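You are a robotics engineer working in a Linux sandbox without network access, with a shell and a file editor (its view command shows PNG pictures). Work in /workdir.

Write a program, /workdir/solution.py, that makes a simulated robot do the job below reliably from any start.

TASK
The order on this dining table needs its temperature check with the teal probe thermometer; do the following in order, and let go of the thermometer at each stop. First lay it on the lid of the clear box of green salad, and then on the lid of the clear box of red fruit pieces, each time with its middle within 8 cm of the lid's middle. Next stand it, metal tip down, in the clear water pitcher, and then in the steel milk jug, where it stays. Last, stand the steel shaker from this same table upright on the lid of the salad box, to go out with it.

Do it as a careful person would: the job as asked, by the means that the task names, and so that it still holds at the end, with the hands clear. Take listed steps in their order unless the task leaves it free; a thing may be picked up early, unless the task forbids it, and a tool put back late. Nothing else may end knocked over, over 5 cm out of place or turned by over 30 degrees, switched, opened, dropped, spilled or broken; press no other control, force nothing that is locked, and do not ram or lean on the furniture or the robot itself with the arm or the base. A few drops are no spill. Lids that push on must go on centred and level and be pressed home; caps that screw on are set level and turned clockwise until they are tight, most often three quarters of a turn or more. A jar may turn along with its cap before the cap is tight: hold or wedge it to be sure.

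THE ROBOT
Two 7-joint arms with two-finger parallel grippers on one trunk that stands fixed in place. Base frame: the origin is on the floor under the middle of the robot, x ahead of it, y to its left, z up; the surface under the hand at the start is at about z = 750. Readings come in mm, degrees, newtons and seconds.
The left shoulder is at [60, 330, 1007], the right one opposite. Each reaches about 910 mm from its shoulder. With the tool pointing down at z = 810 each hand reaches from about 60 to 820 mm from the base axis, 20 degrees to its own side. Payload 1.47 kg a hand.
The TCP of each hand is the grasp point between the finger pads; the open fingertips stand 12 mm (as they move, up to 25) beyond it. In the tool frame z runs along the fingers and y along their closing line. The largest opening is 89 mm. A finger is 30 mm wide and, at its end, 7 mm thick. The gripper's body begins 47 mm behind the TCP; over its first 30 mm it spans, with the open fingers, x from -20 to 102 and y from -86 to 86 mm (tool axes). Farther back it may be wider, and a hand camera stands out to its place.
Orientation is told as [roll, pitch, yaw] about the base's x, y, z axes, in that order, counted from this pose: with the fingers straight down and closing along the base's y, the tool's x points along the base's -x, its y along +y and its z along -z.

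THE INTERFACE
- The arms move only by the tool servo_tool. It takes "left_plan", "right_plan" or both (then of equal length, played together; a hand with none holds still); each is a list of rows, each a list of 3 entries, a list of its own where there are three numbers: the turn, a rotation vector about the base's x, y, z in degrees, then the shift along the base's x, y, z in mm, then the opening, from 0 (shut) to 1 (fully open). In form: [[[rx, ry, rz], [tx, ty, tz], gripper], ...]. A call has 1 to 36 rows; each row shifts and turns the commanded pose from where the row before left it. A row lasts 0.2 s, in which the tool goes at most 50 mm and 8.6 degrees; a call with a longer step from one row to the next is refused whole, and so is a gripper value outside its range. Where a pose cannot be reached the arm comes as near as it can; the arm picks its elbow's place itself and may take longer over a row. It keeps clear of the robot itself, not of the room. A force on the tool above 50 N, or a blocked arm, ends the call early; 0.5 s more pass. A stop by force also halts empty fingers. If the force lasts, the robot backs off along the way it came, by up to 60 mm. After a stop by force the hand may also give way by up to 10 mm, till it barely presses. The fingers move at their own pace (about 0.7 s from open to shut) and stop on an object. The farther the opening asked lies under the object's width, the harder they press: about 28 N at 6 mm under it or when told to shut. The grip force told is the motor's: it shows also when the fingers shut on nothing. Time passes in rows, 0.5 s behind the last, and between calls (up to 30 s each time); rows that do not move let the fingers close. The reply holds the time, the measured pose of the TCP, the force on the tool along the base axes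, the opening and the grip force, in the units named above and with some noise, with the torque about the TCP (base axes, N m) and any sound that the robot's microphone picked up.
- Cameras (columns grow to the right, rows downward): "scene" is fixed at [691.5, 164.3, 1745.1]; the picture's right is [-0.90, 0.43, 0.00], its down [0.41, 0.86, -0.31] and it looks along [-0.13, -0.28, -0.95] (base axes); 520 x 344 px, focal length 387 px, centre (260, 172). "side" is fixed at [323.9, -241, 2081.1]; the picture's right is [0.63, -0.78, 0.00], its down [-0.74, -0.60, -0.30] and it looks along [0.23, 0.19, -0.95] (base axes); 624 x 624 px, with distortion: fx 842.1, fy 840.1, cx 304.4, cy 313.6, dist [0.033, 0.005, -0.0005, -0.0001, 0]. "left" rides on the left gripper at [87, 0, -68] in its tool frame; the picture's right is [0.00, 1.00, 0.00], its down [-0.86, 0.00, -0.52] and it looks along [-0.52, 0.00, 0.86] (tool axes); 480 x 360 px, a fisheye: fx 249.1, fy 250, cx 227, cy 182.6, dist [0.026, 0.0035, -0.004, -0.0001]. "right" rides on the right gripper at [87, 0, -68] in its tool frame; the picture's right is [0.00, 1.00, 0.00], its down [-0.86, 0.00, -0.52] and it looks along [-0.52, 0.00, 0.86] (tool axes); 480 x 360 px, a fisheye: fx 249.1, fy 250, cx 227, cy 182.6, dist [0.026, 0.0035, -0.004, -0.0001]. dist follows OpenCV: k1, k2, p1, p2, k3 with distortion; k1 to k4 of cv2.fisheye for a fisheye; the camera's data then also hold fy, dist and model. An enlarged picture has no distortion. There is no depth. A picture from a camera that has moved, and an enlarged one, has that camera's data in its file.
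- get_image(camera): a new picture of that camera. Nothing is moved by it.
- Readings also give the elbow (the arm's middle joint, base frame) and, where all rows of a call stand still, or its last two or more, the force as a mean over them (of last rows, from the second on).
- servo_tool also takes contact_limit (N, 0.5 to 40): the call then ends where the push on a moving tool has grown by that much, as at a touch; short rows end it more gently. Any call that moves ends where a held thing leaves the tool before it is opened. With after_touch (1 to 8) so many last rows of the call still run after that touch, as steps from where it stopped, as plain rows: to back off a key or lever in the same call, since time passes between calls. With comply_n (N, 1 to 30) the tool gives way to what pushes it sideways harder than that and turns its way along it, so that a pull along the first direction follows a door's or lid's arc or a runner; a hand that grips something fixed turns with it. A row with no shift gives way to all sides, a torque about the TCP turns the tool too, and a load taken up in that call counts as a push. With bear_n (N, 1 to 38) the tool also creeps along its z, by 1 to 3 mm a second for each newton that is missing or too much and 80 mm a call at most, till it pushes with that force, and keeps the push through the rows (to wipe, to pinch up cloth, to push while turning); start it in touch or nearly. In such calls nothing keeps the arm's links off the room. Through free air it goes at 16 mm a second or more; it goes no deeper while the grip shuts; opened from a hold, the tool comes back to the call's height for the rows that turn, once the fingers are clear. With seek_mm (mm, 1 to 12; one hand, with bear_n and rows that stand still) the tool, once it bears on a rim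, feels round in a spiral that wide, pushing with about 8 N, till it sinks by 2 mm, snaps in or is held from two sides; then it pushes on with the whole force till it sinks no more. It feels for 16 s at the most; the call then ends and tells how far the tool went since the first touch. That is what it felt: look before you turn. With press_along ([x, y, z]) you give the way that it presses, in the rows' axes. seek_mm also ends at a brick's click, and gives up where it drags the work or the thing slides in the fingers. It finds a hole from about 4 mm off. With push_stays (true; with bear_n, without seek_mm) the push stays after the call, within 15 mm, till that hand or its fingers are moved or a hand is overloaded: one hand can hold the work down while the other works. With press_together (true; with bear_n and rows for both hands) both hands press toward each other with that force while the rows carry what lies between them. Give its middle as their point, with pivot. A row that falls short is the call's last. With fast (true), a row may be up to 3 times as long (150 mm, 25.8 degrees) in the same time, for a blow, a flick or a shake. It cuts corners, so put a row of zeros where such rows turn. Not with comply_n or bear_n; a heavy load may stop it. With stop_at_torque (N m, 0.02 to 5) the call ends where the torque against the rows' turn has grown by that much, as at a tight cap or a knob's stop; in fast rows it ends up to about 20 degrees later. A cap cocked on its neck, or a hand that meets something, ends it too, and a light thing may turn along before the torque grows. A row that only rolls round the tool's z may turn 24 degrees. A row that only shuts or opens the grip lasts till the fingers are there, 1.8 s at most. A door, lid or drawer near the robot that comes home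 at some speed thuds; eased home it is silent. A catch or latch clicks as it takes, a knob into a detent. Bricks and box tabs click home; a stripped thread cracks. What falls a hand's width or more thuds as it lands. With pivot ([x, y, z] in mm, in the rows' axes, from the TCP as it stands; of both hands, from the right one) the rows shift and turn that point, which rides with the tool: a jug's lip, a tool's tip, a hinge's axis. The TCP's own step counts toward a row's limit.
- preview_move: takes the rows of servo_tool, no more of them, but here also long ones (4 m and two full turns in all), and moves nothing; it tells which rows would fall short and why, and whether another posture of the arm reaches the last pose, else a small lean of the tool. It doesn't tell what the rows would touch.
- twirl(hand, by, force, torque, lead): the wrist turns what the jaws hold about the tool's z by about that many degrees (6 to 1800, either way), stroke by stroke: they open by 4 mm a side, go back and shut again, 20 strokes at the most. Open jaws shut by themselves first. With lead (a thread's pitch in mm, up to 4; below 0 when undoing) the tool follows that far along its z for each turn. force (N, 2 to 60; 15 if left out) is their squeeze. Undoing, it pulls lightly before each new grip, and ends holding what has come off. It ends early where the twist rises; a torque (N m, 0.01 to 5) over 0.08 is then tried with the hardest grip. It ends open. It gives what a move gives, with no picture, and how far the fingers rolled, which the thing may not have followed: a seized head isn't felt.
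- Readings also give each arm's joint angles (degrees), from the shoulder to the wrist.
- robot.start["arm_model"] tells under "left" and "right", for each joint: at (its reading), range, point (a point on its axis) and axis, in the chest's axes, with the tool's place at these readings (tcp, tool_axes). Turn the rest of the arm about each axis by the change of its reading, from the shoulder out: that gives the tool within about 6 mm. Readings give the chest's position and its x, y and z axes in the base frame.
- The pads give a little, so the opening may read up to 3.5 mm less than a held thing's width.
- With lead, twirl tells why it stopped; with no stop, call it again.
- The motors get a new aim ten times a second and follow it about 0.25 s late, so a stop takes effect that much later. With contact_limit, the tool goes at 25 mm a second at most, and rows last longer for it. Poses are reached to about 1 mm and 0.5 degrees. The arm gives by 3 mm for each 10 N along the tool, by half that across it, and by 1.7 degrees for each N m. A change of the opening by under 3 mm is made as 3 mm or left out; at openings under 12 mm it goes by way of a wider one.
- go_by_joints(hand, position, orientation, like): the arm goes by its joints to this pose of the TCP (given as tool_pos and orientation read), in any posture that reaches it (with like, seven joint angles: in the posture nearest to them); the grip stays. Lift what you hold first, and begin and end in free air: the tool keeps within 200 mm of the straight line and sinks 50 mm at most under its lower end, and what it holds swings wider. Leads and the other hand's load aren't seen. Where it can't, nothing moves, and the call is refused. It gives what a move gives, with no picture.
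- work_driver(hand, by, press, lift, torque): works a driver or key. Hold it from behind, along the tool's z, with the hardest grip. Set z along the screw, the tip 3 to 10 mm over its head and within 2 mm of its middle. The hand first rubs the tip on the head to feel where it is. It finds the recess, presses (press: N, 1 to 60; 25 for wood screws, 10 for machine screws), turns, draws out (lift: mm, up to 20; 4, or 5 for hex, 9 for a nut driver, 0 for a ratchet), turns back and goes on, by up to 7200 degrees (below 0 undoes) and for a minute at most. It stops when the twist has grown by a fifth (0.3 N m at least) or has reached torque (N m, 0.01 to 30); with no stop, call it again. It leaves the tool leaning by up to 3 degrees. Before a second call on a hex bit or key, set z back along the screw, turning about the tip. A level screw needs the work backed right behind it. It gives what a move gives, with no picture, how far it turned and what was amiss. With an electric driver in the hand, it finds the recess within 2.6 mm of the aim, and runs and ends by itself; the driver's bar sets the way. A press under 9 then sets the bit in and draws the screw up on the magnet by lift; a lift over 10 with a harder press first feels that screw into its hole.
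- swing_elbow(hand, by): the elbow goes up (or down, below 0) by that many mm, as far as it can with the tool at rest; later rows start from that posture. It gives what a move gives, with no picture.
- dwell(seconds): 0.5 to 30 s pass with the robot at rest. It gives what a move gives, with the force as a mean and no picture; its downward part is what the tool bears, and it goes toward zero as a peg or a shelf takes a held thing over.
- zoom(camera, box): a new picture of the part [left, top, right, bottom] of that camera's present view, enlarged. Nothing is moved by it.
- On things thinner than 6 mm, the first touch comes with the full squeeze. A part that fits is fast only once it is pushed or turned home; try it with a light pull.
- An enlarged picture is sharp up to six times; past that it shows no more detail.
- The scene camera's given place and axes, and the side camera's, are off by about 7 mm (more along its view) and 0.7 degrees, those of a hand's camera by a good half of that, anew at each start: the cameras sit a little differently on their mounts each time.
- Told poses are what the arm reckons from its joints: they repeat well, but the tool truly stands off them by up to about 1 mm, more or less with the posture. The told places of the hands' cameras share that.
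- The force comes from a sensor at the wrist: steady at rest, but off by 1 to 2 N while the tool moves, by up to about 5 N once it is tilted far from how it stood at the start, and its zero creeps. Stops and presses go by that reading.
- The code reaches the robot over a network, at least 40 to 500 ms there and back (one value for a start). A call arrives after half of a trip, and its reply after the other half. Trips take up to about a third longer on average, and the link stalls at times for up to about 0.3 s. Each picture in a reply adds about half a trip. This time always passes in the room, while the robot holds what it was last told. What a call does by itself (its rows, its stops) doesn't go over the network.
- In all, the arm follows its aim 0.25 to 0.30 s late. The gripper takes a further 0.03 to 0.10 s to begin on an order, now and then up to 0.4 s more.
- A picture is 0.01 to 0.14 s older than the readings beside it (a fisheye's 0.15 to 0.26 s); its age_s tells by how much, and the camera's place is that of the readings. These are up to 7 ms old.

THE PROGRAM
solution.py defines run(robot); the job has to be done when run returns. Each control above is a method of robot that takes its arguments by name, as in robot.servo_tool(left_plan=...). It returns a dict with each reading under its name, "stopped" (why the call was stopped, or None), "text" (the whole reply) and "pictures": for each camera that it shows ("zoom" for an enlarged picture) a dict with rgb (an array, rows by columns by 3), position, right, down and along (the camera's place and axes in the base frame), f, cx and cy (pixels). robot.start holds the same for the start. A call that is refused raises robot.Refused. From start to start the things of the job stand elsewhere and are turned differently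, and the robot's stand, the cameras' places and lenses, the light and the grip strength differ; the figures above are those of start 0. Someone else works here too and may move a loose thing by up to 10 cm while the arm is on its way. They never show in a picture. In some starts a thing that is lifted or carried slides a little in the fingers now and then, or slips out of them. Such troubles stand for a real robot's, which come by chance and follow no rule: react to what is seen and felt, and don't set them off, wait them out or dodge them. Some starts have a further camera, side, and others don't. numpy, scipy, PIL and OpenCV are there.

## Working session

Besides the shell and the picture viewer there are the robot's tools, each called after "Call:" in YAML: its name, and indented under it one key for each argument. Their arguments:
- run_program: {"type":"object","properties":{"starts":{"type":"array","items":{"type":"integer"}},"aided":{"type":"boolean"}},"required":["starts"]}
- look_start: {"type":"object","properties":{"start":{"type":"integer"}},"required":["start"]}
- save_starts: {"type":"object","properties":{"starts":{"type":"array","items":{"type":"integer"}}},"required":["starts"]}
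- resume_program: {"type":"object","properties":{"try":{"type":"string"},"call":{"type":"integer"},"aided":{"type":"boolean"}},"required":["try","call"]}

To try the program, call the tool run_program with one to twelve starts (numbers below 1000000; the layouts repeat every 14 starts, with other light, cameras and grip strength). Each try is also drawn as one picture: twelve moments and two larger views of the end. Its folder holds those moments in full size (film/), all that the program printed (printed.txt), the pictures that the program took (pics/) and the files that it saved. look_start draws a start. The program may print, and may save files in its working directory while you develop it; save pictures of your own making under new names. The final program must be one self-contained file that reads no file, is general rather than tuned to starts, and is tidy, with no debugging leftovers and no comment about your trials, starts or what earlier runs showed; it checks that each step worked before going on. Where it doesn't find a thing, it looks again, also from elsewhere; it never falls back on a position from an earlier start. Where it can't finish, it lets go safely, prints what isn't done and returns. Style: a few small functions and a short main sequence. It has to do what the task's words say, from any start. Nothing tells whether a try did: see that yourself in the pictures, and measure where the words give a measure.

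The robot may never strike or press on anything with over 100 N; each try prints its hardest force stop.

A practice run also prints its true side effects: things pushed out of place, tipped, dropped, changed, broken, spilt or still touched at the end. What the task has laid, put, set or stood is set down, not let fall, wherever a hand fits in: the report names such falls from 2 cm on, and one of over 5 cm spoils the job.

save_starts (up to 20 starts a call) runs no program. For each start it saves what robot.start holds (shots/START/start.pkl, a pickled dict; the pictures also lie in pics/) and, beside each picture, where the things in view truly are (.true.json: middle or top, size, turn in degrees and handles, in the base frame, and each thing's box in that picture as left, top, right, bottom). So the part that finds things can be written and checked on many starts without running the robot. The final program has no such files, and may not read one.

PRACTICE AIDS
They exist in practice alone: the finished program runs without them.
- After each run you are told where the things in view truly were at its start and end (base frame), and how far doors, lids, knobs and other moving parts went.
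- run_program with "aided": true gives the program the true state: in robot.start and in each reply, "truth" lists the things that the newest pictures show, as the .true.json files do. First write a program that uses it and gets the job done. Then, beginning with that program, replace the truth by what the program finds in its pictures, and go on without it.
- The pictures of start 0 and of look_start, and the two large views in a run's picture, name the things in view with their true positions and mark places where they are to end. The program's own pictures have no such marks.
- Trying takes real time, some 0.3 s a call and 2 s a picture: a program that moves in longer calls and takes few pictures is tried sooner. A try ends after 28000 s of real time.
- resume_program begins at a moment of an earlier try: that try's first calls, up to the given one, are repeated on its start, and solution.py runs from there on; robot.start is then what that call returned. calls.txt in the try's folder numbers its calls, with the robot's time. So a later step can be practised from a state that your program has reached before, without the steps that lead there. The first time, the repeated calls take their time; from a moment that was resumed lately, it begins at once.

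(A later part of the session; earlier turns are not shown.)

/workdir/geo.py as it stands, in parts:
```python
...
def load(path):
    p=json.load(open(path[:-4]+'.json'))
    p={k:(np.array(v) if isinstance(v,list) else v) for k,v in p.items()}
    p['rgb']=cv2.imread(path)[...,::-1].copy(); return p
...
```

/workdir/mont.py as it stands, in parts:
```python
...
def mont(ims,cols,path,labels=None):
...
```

```bash
cd /workdir; ls; cat motion.py
```

```text
aided_main.py
geo.py
m1.py
mont.py
motion.py
mp.py
notes.txt
pics
runs
shots
solution.py
start0
testplan.py
v
import numpy as np, pickle, time
from scipy.spatial.transform import Rotation

TABLE, LID = 750.0, 810.0
SIDE = {"left": 1, "right": -1}
PROBE, SALAD, FRUIT, PITCHER, JUG, SHAKER = "thermometer", "salad box", "fruit box", "water pitcher", "milk jug", "shaker"
VESSEL = {PITCHER: (52.0, 60.0, 160.0), JUG: (51.0, 49.0, 150.0)}
HALF, TIP = 55.0, 180.0
OPEN = {PROBE: 54.0, SHAKER: 88.9}


class Trouble(Exception):
    pass


def axes(pose):
    pose = np.asarray(pose, float)
    a, t = np.radians(pose[..., 3]), np.radians(pose[..., 4])
    c, s, ct, st = np.cos(a), np.sin(a), np.cos(t), np.sin(t)
    return np.stack([np.stack(v, -1) for v in ((ct * c, ct * s, st), (s, -c, 0 * c), (st * c, st * s, -ct))], -1)


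def place_points(pose, local):
    return pose[..., None, :3] + np.asarray(local, float) @ np.swapaxes(axes(pose), -1, -2)


def compose(pose, rel):
    rel = np.asarray(rel, float)
    return np.concatenate([pose[..., :3] + (axes(pose) @ rel[..., :3, None])[..., 0], pose[..., 3:] + rel[..., 3:]], -1)


def relative(pose, other):
    d = other - pose
    return np.concatenate([(d[..., None, :3] @ axes(pose))[..., 0, :], d[..., 3:]], -1)


def heading(deg):
    return np.stack([np.cos(np.radians(deg)), np.sin(np.radians(deg))], -1)


def wrap(deg, middle=0.0):
    return (deg - middle + 180) % 360 - 180 + middle


def flipped(pose):
    return np.array([*pose[:3], pose[3] + 180, -pose[4]])


def at_height(pose, z):
    return np.array([pose[0], pose[1], z, pose[3], pose[4]])


def fingertip(width):
    return 25 - 13 * ((width - 15) / 74) ** 2


def hand_balls(width):
    t, y = fingertip(width), width / 2
    pair = [(x, y + 5, t - 6, 7) for x in (-9, 9)] + [(x, y + 7, t - z, 8) for x in (-8, 8) for z in (18, 32)]
    pair += [(0, y + 10, t - 46, 16), (0, 41 + 0.37 * width, t - 74, 13), (0, 27, -72, 28), (0, 22, -110, 35), (0, 15, -148, 40)]
    single = [(0, 0, -190, 45), (0, 0, -235, 48), (-45, 0, -103, 25), (95, 0, -84, 20), (62, 0, -108, 12)]
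    return np.array(pair + [(x, -y, z, r) for x, y, z, r in pair] + single, float)


LOAD = {PROBE: np.array([(0, 0, z, 17) for z in (-40, -15, 15, 40)] + [(0, 0, z, 4) for z in range(70, 181, 22)], float),
        SHAKER: np.array([(0, 0, 0, 33), (0, 0, 45, 33), (0, 0, 80, 40)], float)}


def posts(world, skip=()):
    out = []
    for name, at in world.items():
        if name in skip:
            continue
        if name in VESSEL:
            foot, rim, height = VESSEL[name]
            out.append((*at[:2], max(foot, 58 if name == JUG else 0), rim, TABLE + height))
            out += [(*(at[:2] + d * heading(at[2])), 14, 14, TABLE + height - 8) for d in (75, 102)]
        elif name in (SALAD, FRUIT):
            out.append((*at[:2], 55, 55, LID))
            out += [(*(at[:2] + 56 * heading(at[2] + a)), 18, 18, LID) for a in (45, 135, 225, 315)]
        else:
            for p, r in zip(place_points(at, LOAD[name][:, :3]), LOAD[name][:, 3]):
                out.append((*p[:2], r, r, p[2] + min(r, 22)))
    return np.array(out)


def gap(points, radii, obstacles):
    x, y, foot, rim, top = obstacles.T
    p = points[..., None, :]
    out = np.hypot(p[..., 0] - x, p[..., 1] - y) - foot - (rim - foot) * np.clip((p[..., 2] - TABLE) / (top - TABLE), 0, 1)
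    up = p[..., 2] - top
    d = np.hypot(np.maximum(out, 0), np.maximum(up, 0)) + np.minimum(np.maximum(out, up), 0)
    return (d.min(-1) - radii).min(-1)


def shoulder(hand):
    return np.array([60.0, 330.0 * SIDE[hand], 1007.0])


def bearing(hand, pose):
    d = pose[..., :2] - shoulder(hand)[:2]
    return np.degrees(np.arctan2(d[..., 1], d[..., 0]))


def unwound(hand, pose):
    pose = np.array(pose, float)
    pose[..., 3] = wrap(pose[..., 3], bearing(hand, pose))
    return pose


def wrist(hand, pose):
    z = axes(pose)[..., 2]
    flange = pose[..., :3] - 247 * z
    out = flange - shoulder(hand)
    out -= z * (out * z).sum(-1, keepdims=True)
    return flange - 76 * out / (np.linalg.norm(out, axis=-1, keepdims=True) + 1e-6)


def stretch(hand, pose):
    return np.linalg.norm(wrist(hand, pose) - shoulder(hand), axis=-1)


def hand_gap(hand, pose, width, obstacles):
    balls = hand_balls(width)
    return np.minimum(gap(place_points(pose, balls[:, :3]), balls[:, 3], obstacles),
                      gap(wrist(hand, pose)[..., None, :], 58, obstacles))


def load_gap(name, pose, obstacles):
    return gap(place_points(pose, LOAD[name][:, :3]), LOAD[name][:, 3], obstacles)


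def merit(hand, pose, room):
    reach, twist, tilt = stretch(hand, pose), np.abs(wrap(pose[..., 3] - bearing(hand, pose))), pose[..., 4]
    score = (np.minimum(room, 40) + 2 * np.minimum(room, 15) - 0.6 * np.maximum(reach - 580, 0) - 0.2 * np.maximum(300 - reach, 0)
             - 0.0015 * twist ** 2 - 0.01 * (tilt - 15) ** 2)
    fits = (room > 2) & (reach < 636) & (reach > 190) & (twist < 160) & (tilt > -31) & (tilt < 61)
    return np.where(fits, score, -np.inf)


def lying(pose):
    return abs(pose[4]) > 62


def probe_grasps(pose):
    out = []
    for p in (pose, flipped(pose)):
        if lying(p):
            for tilt in range(-10, 51, 5):
                t = np.radians(tilt)
                rise = fingertip(32) * np.cos(t) + 15 * abs(np.sin(t)) - 7
                for s in (-38, -25, -10, 10, 25, 40, 48):
                    spot = compose(p, [0, 0, s, 0, 0])
                    hand = np.array([*(spot[:2] - (rise - 3) * np.tan(t) * 0.5 * heading(p[3])), spot[2] + rise, p[3], tilt])
                    out.append((p, hand, -0.1 * abs(s - 5)))
        else:
            for turn in (-30, -20, -10, 0, 10, 20, 30):
                grip = compose(p, [0, 0, -HALF + 17, 0, turn])
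                out.append((p, compose(grip, [0, 0, -12, 0, 0]), -0.2 * abs(turn)))
    return out


def shaker_grasps(pose):
    return [(np.array([*pose[:3], yaw, 0.0]), compose(np.array([*pose[:3], yaw, tilt]), [0, 0, -2, 0, 0]), 0.0)
            for yaw in range(0, 360, 15) for tilt in range(0, 61, 10)]


def spots(name, target, at):
    yaw = np.arange(0, 360, 10.0)
    u, one = heading(yaw), np.ones(len(yaw))
    if name == SHAKER:
        return np.column_stack([at[0] * one, at[1] * one, (LID + 109) * one, yaw, 0 * one])
    if target in VESSEL:
        foot, rim, height = VESSEL[target]
        toe, span, rise = foot - 9, foot - 9 + rim - 9, height - 6
        lean = np.arctan2(span, rise) - np.arcsin(10 / np.hypot(span, rise))
        out = np.column_stack([at[:2] + (toe - TIP * np.sin(lean)) * u, (TABLE + 7 + TIP * np.cos(lean)) * one, yaw, np.degrees(lean) * one])
    else:
        out = np.column_stack([at[:2] - 20 * u, (LID + 10) * one, yaw, 90 * one])
    return np.vstack([out, [flipped(p) for p in out]])


def clear_shift(name, pose):
    """The straight way from where a thing rests to free air."""
    z = axes(pose)[..., 2]
    stands = (name == PROBE) & (np.abs(pose[..., 4:]) <= 62)
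    out = np.concatenate([-90 * z[..., :2], np.broadcast_to([182.0, 0, 0], z.shape)], -1)
    return np.where(stands, out, [0, 0, 45.0, 0, 0])


def line(way, step=20.0):
    out = [way[0]]
    for a, b in zip(way, way[1:]):
        out += list(np.linspace(a, b, int(max(np.linalg.norm((b - a)[:3]) / step, np.linalg.norm((b - a)[3:]) * 4 / step)) + 2)[1:])
    return np.array(out)


def approach(hand, grip):
    ready = compose(grip, [0, 0, -90, 0, 0])
    return [overhead(hand, ready, max(ready[2], 1000)), ready, grip]


def overhead(hand, pose, z=1100):
    """The pose raised to z, and drawn in as far as the arm's length asks."""
    options = at_height(pose, z) - np.outer(np.arange(0, 400, 10), [*heading(bearing(hand, pose)), 0, 0, 0])
    return options[np.argmax(stretch(hand, options) <= max(615, stretch(hand, pose) + 0.1))]


def support(world, name):
    return [n for n in (SALAD, FRUIT) if np.hypot(*(world[n][:2] - world[name][:2])) < 70 and world[name][2] > LID]


def placings(world, hand, name, target, rel):
    """Scores of all spots at the target for a hand that holds the thing at rel."""
    goals = spots(name, target, world[target])
    there = posts(world, [name] if target in VESSEL else [name, target])
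    ends = compose(goals, rel)
    width = OPEN[name]
    room = np.minimum(hand_gap(hand, ends, width, there), hand_gap(hand, compose(ends, [0, 0, -60, 0, 0]), width, there))
    score = merit(hand, ends, np.minimum(room, load_gap(name, goals, posts(world, [name, target])) + 10))
    score[stretch(hand, ends + clear_shift(name, goals)) > 636] = -np.inf
    ahead = np.array([g if g[4] > 0 else flipped(g) for g in goals])
    if target == FRUIT:
        near = "left" if world[PITCHER][1] > 0 else "right"
        again = compose(ahead, [21, 0, -47, 0, -45])
        score += 0.7 * np.maximum(merit(near, again, hand_gap(near, again, width, there)), -50)
    if target in VESSEL:
        inward = np.mean([at[:2] for at in world.values()], 0) - world[target][:2]
        score += -0.04 * heading(ahead[:, 3]) @ inward + 15 * (goals[:, 4] > 0)
    return goals, score


def plans(world, name, target):
    found = []
    here = posts(world, [name] + support(world, name))
    for hand in SIDE:
        for thing, grip, bonus in (probe_grasps if name == PROBE else shaker_grasps)(world[name]):
            grip = unwound(hand, grip)
            way = np.vstack([line(approach(hand, grip), 30), line([grip, grip + clear_shift(name, thing)], 30)])
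            room = hand_gap(hand, way, OPEN[name], here).min()
            first = merit(hand, grip, room)
            if np.isfinite(first) and stretch(hand, way).max() < 636:
                thing = np.array([*thing[:3], grip[3], thing[4]])
                score = placings(world, hand, name, target, relative(thing, grip))[1].max()
                if np.isfinite(score):
                    found.append((first + bonus + score, hand, thing, grip, room))
    return sorted(found, key=lambda f: -f[0])


def carry_way(world, hand, name, start, hover, rel):
    """The lowest way from start to hover that keeps hand and load clear of everything, or None."""
    obstacles = np.vstack([posts(world, [name]), [600, 0, 2000, 2000, TABLE + 1]])
    for up, drop in sorted(np.ndindex(9, 9), key=sum):
        way = [start, overhead(hand, start, start[2] + 25 * up), overhead(hand, hover, hover[2] + 25 * drop), hover]
        path = line(way, 12)
        room = np.minimum(hand_gap(hand, path, 60, obstacles), load_gap(name, compose(path, rel), obstacles))
        need = np.min([room[k] - 3 + 0.2 * np.linalg.norm(path[:, :2] - path[k, :2], axis=1) for k in (0, -1)], 0)
        if stretch(hand, path).max() < 638 and np.all(room > np.minimum(need, 25)):
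            return way[1:]


class Arms:
    def __init__(self, robot):
        self.robot, self.state = robot, robot.start
        self.grip = {h: 1.0 for h in SIDE}

    def rotation(self, hand):
        return Rotation.from_euler("xyz", self.state[hand + "_orientation"], degrees=True).as_matrix() @ np.diag([-1.0, 1, -1])

    def pose(self, hand):
        r = self.rotation(hand)
        yaw = np.degrees(np.arctan2(r[0, 1], -r[1, 1]))
        return unwound(hand, [*self.state[hand + "_tool_pos"], yaw, np.degrees(np.arctan2(r[:2, 2] @ heading(yaw), -r[2, 2]))])

    def width(self, hand):
        return self.state[hand + "_width"]

    def rows(self, hand, way, step):
        path = line([self.pose(hand)] + [unwound(hand, p) for p in way], step)
        turns = axes(path)
        turns[0] = self.rotation(hand)
        turns = Rotation.from_matrix(turns[1:] @ np.swapaxes(turns[:-1], 1, 2)).as_rotvec(degrees=True)
        return [[t.tolist(), s.tolist(), self.grip[hand]] for t, s in zip(turns, np.diff(path[:, :3], axis=0))]

    def reaches(self, hand, *way):
        rows = next(r for r in (self.rows(hand, way, step) for step in (30, 45, 70, 110, 200)) if len(r) <= 36)
        text = self.robot.preview_move(**{hand + "_plan": rows})["text"]
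        if "fall short" in text: note("  preview", text[:200])
        return "fall short" not in text

    def is_at(self, hand, pose):
        off = unwound(hand, pose) - self.pose(hand)
        return np.linalg.norm(off[:3]) < 6 and np.abs(off[3:]).max() < 3

    def move(self, hand, *way, step=30, touch=None):
        rows = self.rows(hand, way, 10 if touch else step)
        extra = {"contact_limit": touch} if touch else {}
        for i in range(0, len(rows), 36):
            self.state = self.robot.servo_tool(**{hand + "_plan": rows[i:i + 36]}, **extra)
            if self.state["stopped"]:
                note("  stopped", self.state["stopped"][:100], self.pose(hand).round(1), np.round(way[-1], 1))
                return False
        if not self.is_at(hand, way[-1]): note("  short", (unwound(hand, way[-1]) - self.pose(hand)).round(1), self.state[hand + "_joint angles"])
        return self.is_at(hand, way[-1])

    def by_joints(self, hand, pose):
        pose = unwound(hand, pose)
        side = float(bearing(hand, pose))
        angles = Rotation.from_matrix(axes(pose) @ np.diag([-1.0, 1, -1])).as_euler("xyz", degrees=True)
        try:
            self.state = self.robot.go_by_joints(hand=hand, position=pose[:3].tolist(), orientation=angles.tolist(),
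                                                 like=[-SIDE[hand] * side, 0, 0, 100, 0, 60, side - float(pose[3])])
        except self.robot.Refused as x:
            note("  refused", str(x)[:200], pose.round())
            return False
        return self.is_at(hand, pose)

    def fly(self, hand, pose):
        now = self.pose(hand)
        if now[2] < 1070:
            self.move(hand, overhead(hand, now, max(now[2], 1000)), overhead(hand, now))
        high = overhead(hand, pose, max(pose[2], 1100))
        return (self.by_joints(hand, high) or self.reaches(hand, high) and self.move(hand, high)) and (pose[2] >= 1100 or self.move(hand, pose))

    def raise_elbow(self, hand):
        try:
            self.state = self.robot.swing_elbow(hand=hand, by=250)
        except self.robot.Refused as x:
            note("  swing refused", x)

    def jaws(self, hand, width):
        self.grip[hand] = min(width / 88.9, 1.0)
        self.state = self.robot.servo_tool(**{hand + "_plan": [[[0, 0, 0], [0, 0, 0], self.grip[hand]]]})
        return self.width(hand)


NOTES = open("notes.txt", "w")
def note(*a):
    print(*a, file=NOTES, flush=True)


def station(hand):
    s = SIDE[hand]
    return np.array([350, 450 * s, 1120, -50 * s, 45], float)
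```

```bash
cd /workdir; cat aided_main.py; cat geo.py mont.py mp.py; cat testplan.py; nproc; free -g; python3 -c "import cv2,numpy,scipy;print(cv2.__version__,numpy.__version__,scipy.__version__)"
```

```text
NAMES = {"probe thermometer": PROBE, "oregano shaker": SHAKER}
LOG = []
def look(arms, world, tag, cams=("left", "right", "scene")):
    for c in cams:
        q = arms.robot.get_image(camera=c)
        LOG.append(dict(tag=tag, cam=c, pic=q["pictures"][c], truth=q["truth"], r={k: v for k, v in arms.state.items() if k not in ("pictures", "truth", "arm_model")}))
        for t in q["truth"]:
            if "centre" not in t: continue
            n = NAMES.get(t["name"], t["name"]); c0 = np.array(t["centre"], float)
            if n == PROBE:
                d = c0 - t["handles"][0]; d /= np.linalg.norm(d)
                new = np.array([*(c0 - 62.5 * d), np.degrees(np.arctan2(d[1], d[0])), np.degrees(np.arccos(-d[2]))])
            elif n == SHAKER: new = np.array([c0[0], c0[1], c0[2] + 44, 0, 0])
            elif n in VESSEL:
                d = np.array(t["handles"][0][:2]) - c0[:2]; d /= np.linalg.norm(d)
                new = np.array([*(c0[:2] - 29 * d), np.degrees(np.arctan2(d[1], d[0]))])
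            elif n in (SALAD, FRUIT): new = np.array([c0[0], c0[1], t["yaw"]])
            else: continue
            if n in world and n not in (PROBE, SHAKER) and np.hypot(*(world[n] - new)[:2]) > 4: note("  MOVED", tag, n, world[n].round(), new.round(), arms.state["clock"])
            world[n] = new
    pickle.dump(LOG, open("log.pkl", "wb"))


def transfer(arms, world, name, target):
    width = OPEN[name]
    for attempt in range(5):
        P = plans(world, name, target)
        if not P: raise Trouble("no plan")
        for score, hand, thing, grip, room in P[:6]:
            other = "left" if hand == "right" else "right"
            if not arms.is_at(other, station(other)):
                arms.fly(other, station(other)); arms.jaws(other, 89)
            way = approach(hand, grip)
            if np.abs(arms.pose(hand) - way[1]).max() < 25 or arms.fly(hand, way[0]):
                if arms.reaches(hand, way[1], grip, grip + clear_shift(name, thing)): break
        else:
            raise Trouble("no plan")
        note(name, "->", target, hand, "score %.0f room %.0f" % (score, room), "grip", grip.round(), "t", arms.state["clock"])
        arms.jaws(hand, width)
        ready = way[1]
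        arms.move(hand, ready, touch=6)
        before = world[name].copy()
        look(arms, world, "ready " + target)
        if np.linalg.norm(world[name][:3] - before[:3]) > 4:
            note("  thing moved", before.round(), world[name].round()); continue
        ok = arms.move(hand, grip, touch=5)
        look(arms, world, "grip " + target, (hand, other))
        if not ok or np.linalg.norm(world[name][:3] - before[:3]) > 4:
            note("  thing moved late", before.round(), world[name].round()); arms.move(hand, ready); look(arms, world, "miss"); continue
        w = arms.jaws(hand, 0)
        note("  width", w, arms.state[hand + "_contact_force"], arms.state[hand + "_joint angles"])
        if not (25 < w < 36 if name == PROBE else 55 < w < 68):
            arms.jaws(hand, width); arms.move(hand, ready); look(arms, world, "miss"); continue
        rel = relative(grip, thing)
        start = grip + clear_shift(name, thing)
        ok = arms.move(hand, start, step=15)
        goals, sc = placings(world, hand, name, target, relative(thing, grip))
        if ok:
          for k in np.argsort(-sc)[:5]:
            goal = goals[k]; end = unwound(hand, compose(goal, relative(thing, grip)))
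            hover = end + clear_shift(name, goal)
            way = carry_way(world, hand, name, start, hover, rel)
            if way is None: note('  no way'); continue
            if arms.reaches(hand, *way, end): break
            arms.raise_elbow(hand)
            if arms.reaches(hand, *way, end): break
          else: raise Trouble("no carry")
          note("  way", [p.round().tolist() for p in way])
          ok = arms.move(hand, *way, step=25)
        def lost():
            note("  LOST", arms.state["clock"], arms.width(hand), arms.pose(hand).round()); arms.robot.dwell(seconds=2); look(arms, world, "lost"); note("  LOST", world[name].round(), [t for t in LOG[-1]["truth"] if NAMES.get(t["name"]) == name]); arms.jaws(hand, width)
        if not ok:
            if "leaves" in str(arms.state["stopped"]) or "left" in str(arms.state["stopped"]).replace("left hand", "") or arms.width(hand) < 20: lost(); continue
            raise Trouble("carry failed " + str(arms.state["stopped"]))
        was = world[target].copy()
        look(arms, world, "hover " + target)
        now = world[name] if abs(wrap(world[name][3] - hover[3])) < 90 else flipped(world[name])
        if name == SHAKER: now = np.array([*world[name][:3], hover[3], 0])
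        new_rel = relative(arms.pose(hand), now); new_rel[3] = wrap(new_rel[3])
        note("  carried width", arms.width(hand), "slide", (new_rel - rel).round(1), arms.state[hand + "_joint angles"])
        shift = np.array([*(world[target] - was)[:2], 0, 0, 0])
        goal = goal + shift; goal[3] = wrap(goal[3], hover[3]); new_rel[3] = 0
        end = compose(goal, relative(compose(hover, new_rel), hover))
        arms.move(hand, end + clear_shift(name, goal), end - [0, 0, 2, 0, 0], touch=4)
        if arms.width(hand) < 20: lost(); continue
        note("  down", (arms.pose(hand) - end).round(1), arms.state[hand + "_contact_force"])
        arms.jaws(hand, width)
        arms.move(hand, compose(arms.pose(hand), [0, 0, -90, 0, 0]), touch=6)
        look(arms, world, "after " + target)
        note("  result", world[name].round(), "goal", goal.round())
        return


def run(robot):
    arms, world = Arms(robot), {}
    for h in SIDE: arms.move(h, [400, 200 * SIDE[h], 1160, 0, 25])
    look(arms, world, "survey")
    for h in SIDE: arms.move(h, [650, 170 * SIDE[h], 1130, 0, 33])
    look(arms, world, "survey", ("left", "right"))
    for h in SIDE: arms.fly(h, station(h))
    look(arms, world, "survey")
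    note({k: v.round().tolist() for k, v in world.items()})
    for name, target in ((PROBE, SALAD), (PROBE, FRUIT), (PROBE, PITCHER), (PROBE, JUG), (SHAKER, SALAD)):
        transfer(arms, world, name, target)
import numpy as np, json, cv2
def load(path):
    p=json.load(open(path[:-4]+'.json'))
    p={k:(np.array(v) if isinstance(v,list) else v) for k,v in p.items()}
    p['rgb']=cv2.imread(path)[...,::-1].copy(); return p
def project(p,X):
    d=np.asarray(X,float)-p['position']
    x,y,z=d@p['right'],d@p['down'],d@p['along']
    if p.get('model')=='fisheye':
        r=np.hypot(x,y)+1e-9; t=np.arctan2(r,z); k=p['dist']
        s=t*(1+k[0]*t**2+k[1]*t**4+k[2]*t**6+k[3]*t**8)/r
        a,b=x*s,y*s
    else:
        a,b=x/z,y/z
        if 'dist' in p:
            k1,k2,p1,p2,k3=p['dist']; r2=a*a+b*b; s=1+k1*r2+k2*r2**2+k3*r2**3
            a,b=a*s+2*p1*a*b+p2*(r2+2*a*a),b*s+p1*(r2+2*b*b)+2*p2*a*b
    return np.stack([p['cx']+p['f']*a,p['cy']+p.get('fy',p['f'])*b],-1)
def plane(p,o,u,v,ur,vr,s):
    U,V=np.meshgrid(np.arange(ur[0],ur[1],1/s),np.arange(vr[1],vr[0],-1/s))
    X=np.array(o)+U[...,None]*np.array(u)+V[...,None]*np.array(v)
    m=project(p,X).astype(np.float32)
    return cv2.remap(p['rgb'],m[...,0],m[...,1],cv2.INTER_CUBIC)
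def grid(im,ur,vr,s,step=20):
    im=im.copy(); o=im.copy()
    for u in range(-400,400,step):
        if ur[0]<=u<ur[1]:
            x=int((u-ur[0])*s); cv2.line(o,(x,0),(x,im.shape[0]),(0,255,255),1); cv2.putText(im,str(u),(x+2,im.shape[0]-4),0,0.4,(255,255,0),1);cv2.putText(o,str(u),(x+2,im.shape[0]-4),0,0.4,(255,255,0),1)
    for v in range(-400,400,step):
        if vr[0]<v<=vr[1]:
            y=int((vr[1]-v)*s); cv2.line(o,(0,y),(im.shape[1],y),(0,255,255),1); cv2.putText(im,str(v),(2,y-2),0,0.4,(255,255,0),1);cv2.putText(o,str(v),(2,y-2),0,0.4,(255,255,0),1)
    return cv2.addWeighted(im,0.65,o,0.35,0)
import sys,pickle,numpy as np,cv2
def mont(ims,cols,path,labels=None):
    h=max(i.shape[0] for i in ims); w=max(i.shape[1] for i in ims)
    rows=(len(ims)+cols-1)//cols
    M=np.zeros((rows*h,cols*w,3),np.uint8)
    for k,i in enumerate(ims):
        i=np.ascontiguousarray(i).copy()
        if labels: cv2.putText(i,str(labels[k]),(4,18),0,0.6,(255,255,0),2)
        M[k//cols*h:k//cols*h+i.shape[0],k%cols*w:k%cols*w+i.shape[1]]=i
    cv2.imwrite(path,M[...,::-1])
if __name__=='__main__':
    cam=sys.argv[1]; ss=[int(a) for a in sys.argv[3:]]
    ims=[pickle.load(open(f'shots/{s}/start.pkl','rb'))['pictures'][cam]['rgb'] for s in ss]
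    mont(ims,3,sys.argv[2],ss)
import sys,cv2
from mont import mont
out,cols,scale=sys.argv[1],int(sys.argv[2]),float(sys.argv[3])
fs=sys.argv[4:]
mont([cv2.resize(cv2.imread(f)[...,::-1],None,fx=scale,fy=scale,interpolation=cv2.INTER_CUBIC if scale>1 else cv2.INTER_AREA) for f in fs],cols,out,[f.split('/')[-1][:-4] for f in fs])
from motion import *
import glob
def truthworld(L):
    world={}
    for e in L:
        for t in e['truth']:
            if "centre" not in t: continue
            n = {"probe thermometer": PROBE, "oregano shaker": SHAKER}.get(t["name"], t["name"]); c0 = np.array(t["centre"], float)
            if n == PROBE:
                d = c0 - t["handles"][0]; d /= np.linalg.norm(d)
                new = np.array([*(c0 - 62.5 * d), np.degrees(np.arctan2(d[1], d[0])), np.degrees(np.arccos(-d[2]))])
            elif n == SHAKER: new = np.array([c0[0], c0[1], c0[2] + 44, 0, 0])
            elif n in VESSEL:
                d = np.array(t["handles"][0][:2]) - c0[:2]; d /= np.linalg.norm(d)
                new = np.array([*(c0[:2] - 29 * d), np.degrees(np.arctan2(d[1], d[0]))])
            elif n in (SALAD, FRUIT): new = np.array([c0[0], c0[1], t["yaw"]])
            else: continue
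            world[n]=new
    return world
if __name__=='__main__':
  for s in (0,1,2,5,7,11):
    w=truthworld(pickle.load(open(f'runs/005_start{s}/log.pkl','rb')))
    print(s,'jug',w.get(JUG))
    if JUG not in w: continue
    for name, target in ((PROBE, SALAD), (PROBE, FRUIT), (PROBE, PITCHER), (PROBE, JUG), (SHAKER, SALAD)):
        t0=time.time()
        P=plans(w,name,target)
        if not P: print('   none',target); break
        sc,h,th,gr,room=P[0]; goals,scs=placings(w,h,name,target,relative(th,gr)); goal=goals[np.argmax(scs)]; end=unwound(h,compose(goal,relative(th,gr)))
        way=carry_way(w,h,name,gr+clear_shift(name,th),end+clear_shift(name,goal),relative(gr,th))
        print('   ',target[:5],h[0],len(P),'%.0f room %.0f'%(sc,room),gr.round().astype(int),end.round().astype(int),int(way[0][2]),int(way[1][2]),'%.1fs'%(time.time()-t0))
        w[name]=goal
2
               total        used        free      shared  buff/cache   available
Mem:               3           0           3           0           0           3
Swap:              0           0           0
4.12.0 2.3.5 1.16.1
```

```bash
cd /workdir; cat > m2.py <<'E'
import sys,pickle
from mont import mont
f,out,cols=sys.argv[1],sys.argv[2],int(sys.argv[3])
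L=pickle.load(open(f,'rb'))
idx=[int(a) for a in sys.argv[4:]] or range(len(L))
mont([L[i]['pic']['rgb'] for i in idx],cols,out,[f"{i} {L[i].get('tag','')} {L[i]['cam']}" for i in idx])
E
python3 -c "
import pickle
L=pickle.load(open('runs/008_start0/log.pkl','rb'))
print([(i,e['tag'],e['cam']) for i,e in enumerate(L)])
print({k:v for k,v in L[0]['pic'].items() if k!='rgb'})
print(L[2]['truth'])
"
python3 m2.py runs/008_start0/log.pkl v/a.png 3 0 1 2 3 4 5 6 7 8; ls runs
```

```text
[(0, 'survey', 'left'), (1, 'survey', 'right'), (2, 'survey', 'scene'), (3, 'survey', 'left'), (4, 'survey', 'right'), (5, 'survey', 'left'), (6, 'survey', 'right'), (7, 'survey', 'scene'), (8, 'ready salad box', 'left'), (9, 'ready salad box', 'right'), (10, 'ready salad box', 'scene'), (11, 'grip salad box', 'right'), (12, 'grip salad box', 'left'), (13, 'hover salad box', 'left'), (14, 'hover salad box', 'right'), (15, 'hover salad box', 'scene'), (16, 'after salad box', 'left'), (17, 'after salad box', 'right'), (18, 'after salad box', 'scene'), (19, 'ready fruit box', 'left'), (20, 'ready fruit box', 'right'), (21, 'ready fruit box', 'scene'), (22, 'grip fruit box', 'left'), (23, 'grip fruit box', 'right'), (24, 'hover fruit box', 'left'), (25, 'hover fruit box', 'right'), (26, 'hover fruit box', 'scene'), (27, 'after fruit box', 'left'), (28, 'after fruit box', 'right'), (29, 'after fruit box', 'scene'), (30, 'ready water pitcher', 'left'), (31, 'ready water pitcher', 'right'), (32, 'ready water pitcher', 'scene'), (33, 'grip water pitcher', 'right'), (34, 'grip water pitcher', 'left'), (35, 'hover water pitcher', 'left'), (36, 'hover water pitcher', 'right'), (37, 'hover water pitcher', 'scene'), (38, 'after water pitcher', 'left'), (39, 'after water pitcher', 'right'), (40, 'after water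 pitcher', 'scene'), (41, 'ready milk jug', 'left'), (42, 'ready milk jug', 'right'), (43, 'ready milk jug', 'scene'), (44, 'grip milk jug', 'right'), (45, 'grip milk jug', 'left'), (46, 'hover milk jug', 'left'), (47, 'hover milk jug', 'right'), (48, 'hover milk jug', 'scene'), (49, 'after milk jug', 'left'), (50, 'after milk jug', 'right'), (51, 'after milk jug', 'scene'), (52, 'ready salad box', 'left'), (53, 'ready salad box', 'right'), (54, 'ready salad box', 'scene'), (55, 'grip salad box', 'left'), (56, 'grip salad box', 'right'), (57, 'hover salad box', 'left'), (58, 'hover salad box', 'right'), (59, 'hover salad box', 'scene'), (60, 'after salad box', 'left'), (61, 'after salad box', 'right'), (62, 'after salad box', 'scene')]
{'position': array([ 449.3,  200.8, 1258.6]), 'right': array([ 2.e-03, -1.e+00, -9.e-04]), 'down': array([-0.994, -0.002,  0.109]), 'along': array([-1.09e-01,  7.00e-04, -9.94e-01]), 'f': 249.1, 'cx': 227.0, 'cy': 182.6, 'fy': 250.0, 'dist': array([ 0.026 ,  0.0035, -0.004 , -0.0001]), 'model': 'fisheye', 'age_s': 0.226}
[{'name': 'probe thermometer', 'centre': [474.0, -134.0, 760.0], 'size': [235.0, 32.0, 20.0], 'yaw': 77.0, 'tilt': 0, 'foot_top_z': [750.0, 770.0], 'handles': [[490.0, -69.0, 760.0]]}, {'name': 'salad box', 'centre': [868.0, 10.0, 780.0], 'size': [106.0, 106.0, 60.0], 'yaw': 90.0, 'tilt': 0, 'foot_top_z': [750.0, 810.0]}, {'name': 'fruit box', 'centre': [598.0, 7.0, 780.0], 'size': [106.0, 106.0, 60.0], 'yaw': -86.0, 'tilt': 0, 'foot_top_z': [750.0, 810.0]}, {'name': 'water pitcher', 'top': [590.0, -300.0, 754.0], 'size': [70.0, 70.0], 'yaw': -100.0}, {'name': 'oregano shaker', 'centre': [490.0, 230.0, 815.0], 'size': [74.0, 74.0, 130.0], 'yaw': 0.0, 'tilt': 0, 'foot_top_z': [750.0, 880.0]}, {'name': 'water pitcher', 'centre':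 [590.0, -329.0, 830.0], 'size': [120.0, 174.0, 160.0], 'yaw': 0.0, 'tilt': 0, 'foot_top_z': [750.0, 910.0], 'handles': [[590.0, -405.0, 838.0]]}]
002_start3
003_start3
004_start3
005_start0
005_start1
005_start10
005_start11
005_start2
005_start3
005_start4
005_start5
005_start6
005_start7
005_start8
005_start9
006_start0
006_start1
006_start5
006_start8
007_start0
008_start0
008_start1
008_start2
008_start3
008_start4
008_start5
008_start6
008_start7
```

View /workdir/v/a.png

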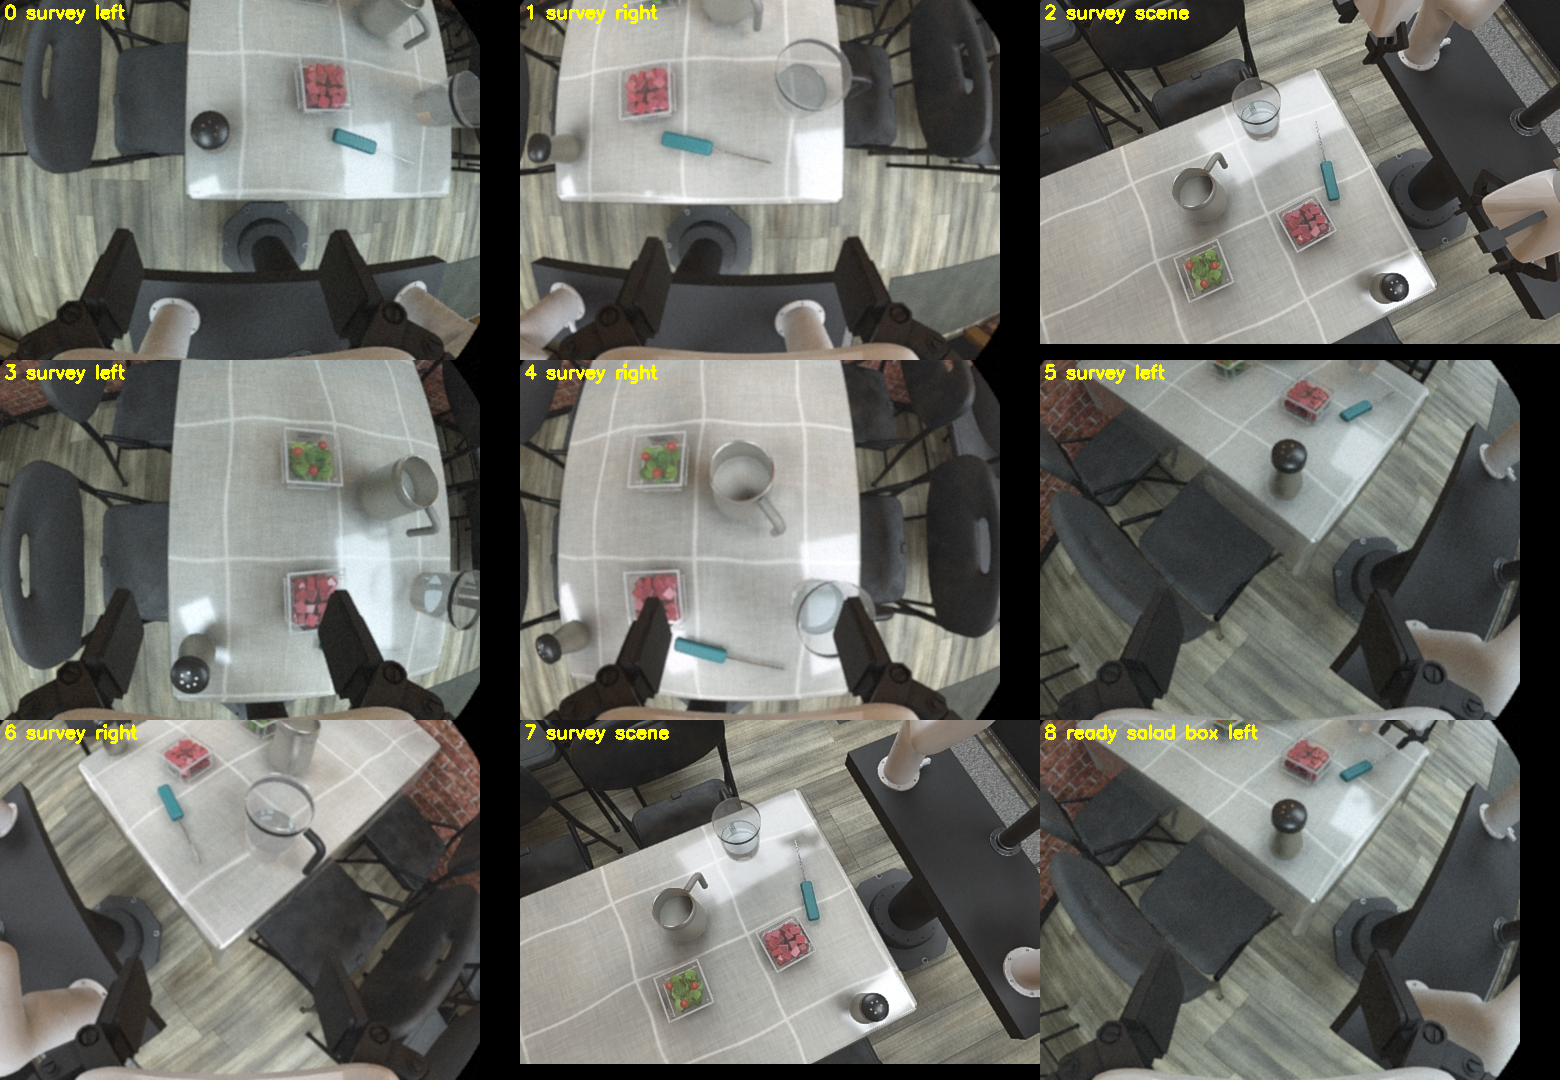

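```bash
cd /workdir; python3 m2.py runs/008_start0/log.pkl v/a.png 4 9 11 14 17 19 22 24 27 31 33 36 39 42 44 47 50;  python3 m2.py runs/008_start0/log.pkl v/b.png 4 52 55 57 60 37 40 48 51 54 59 62 26
```

```text
(no output)
```

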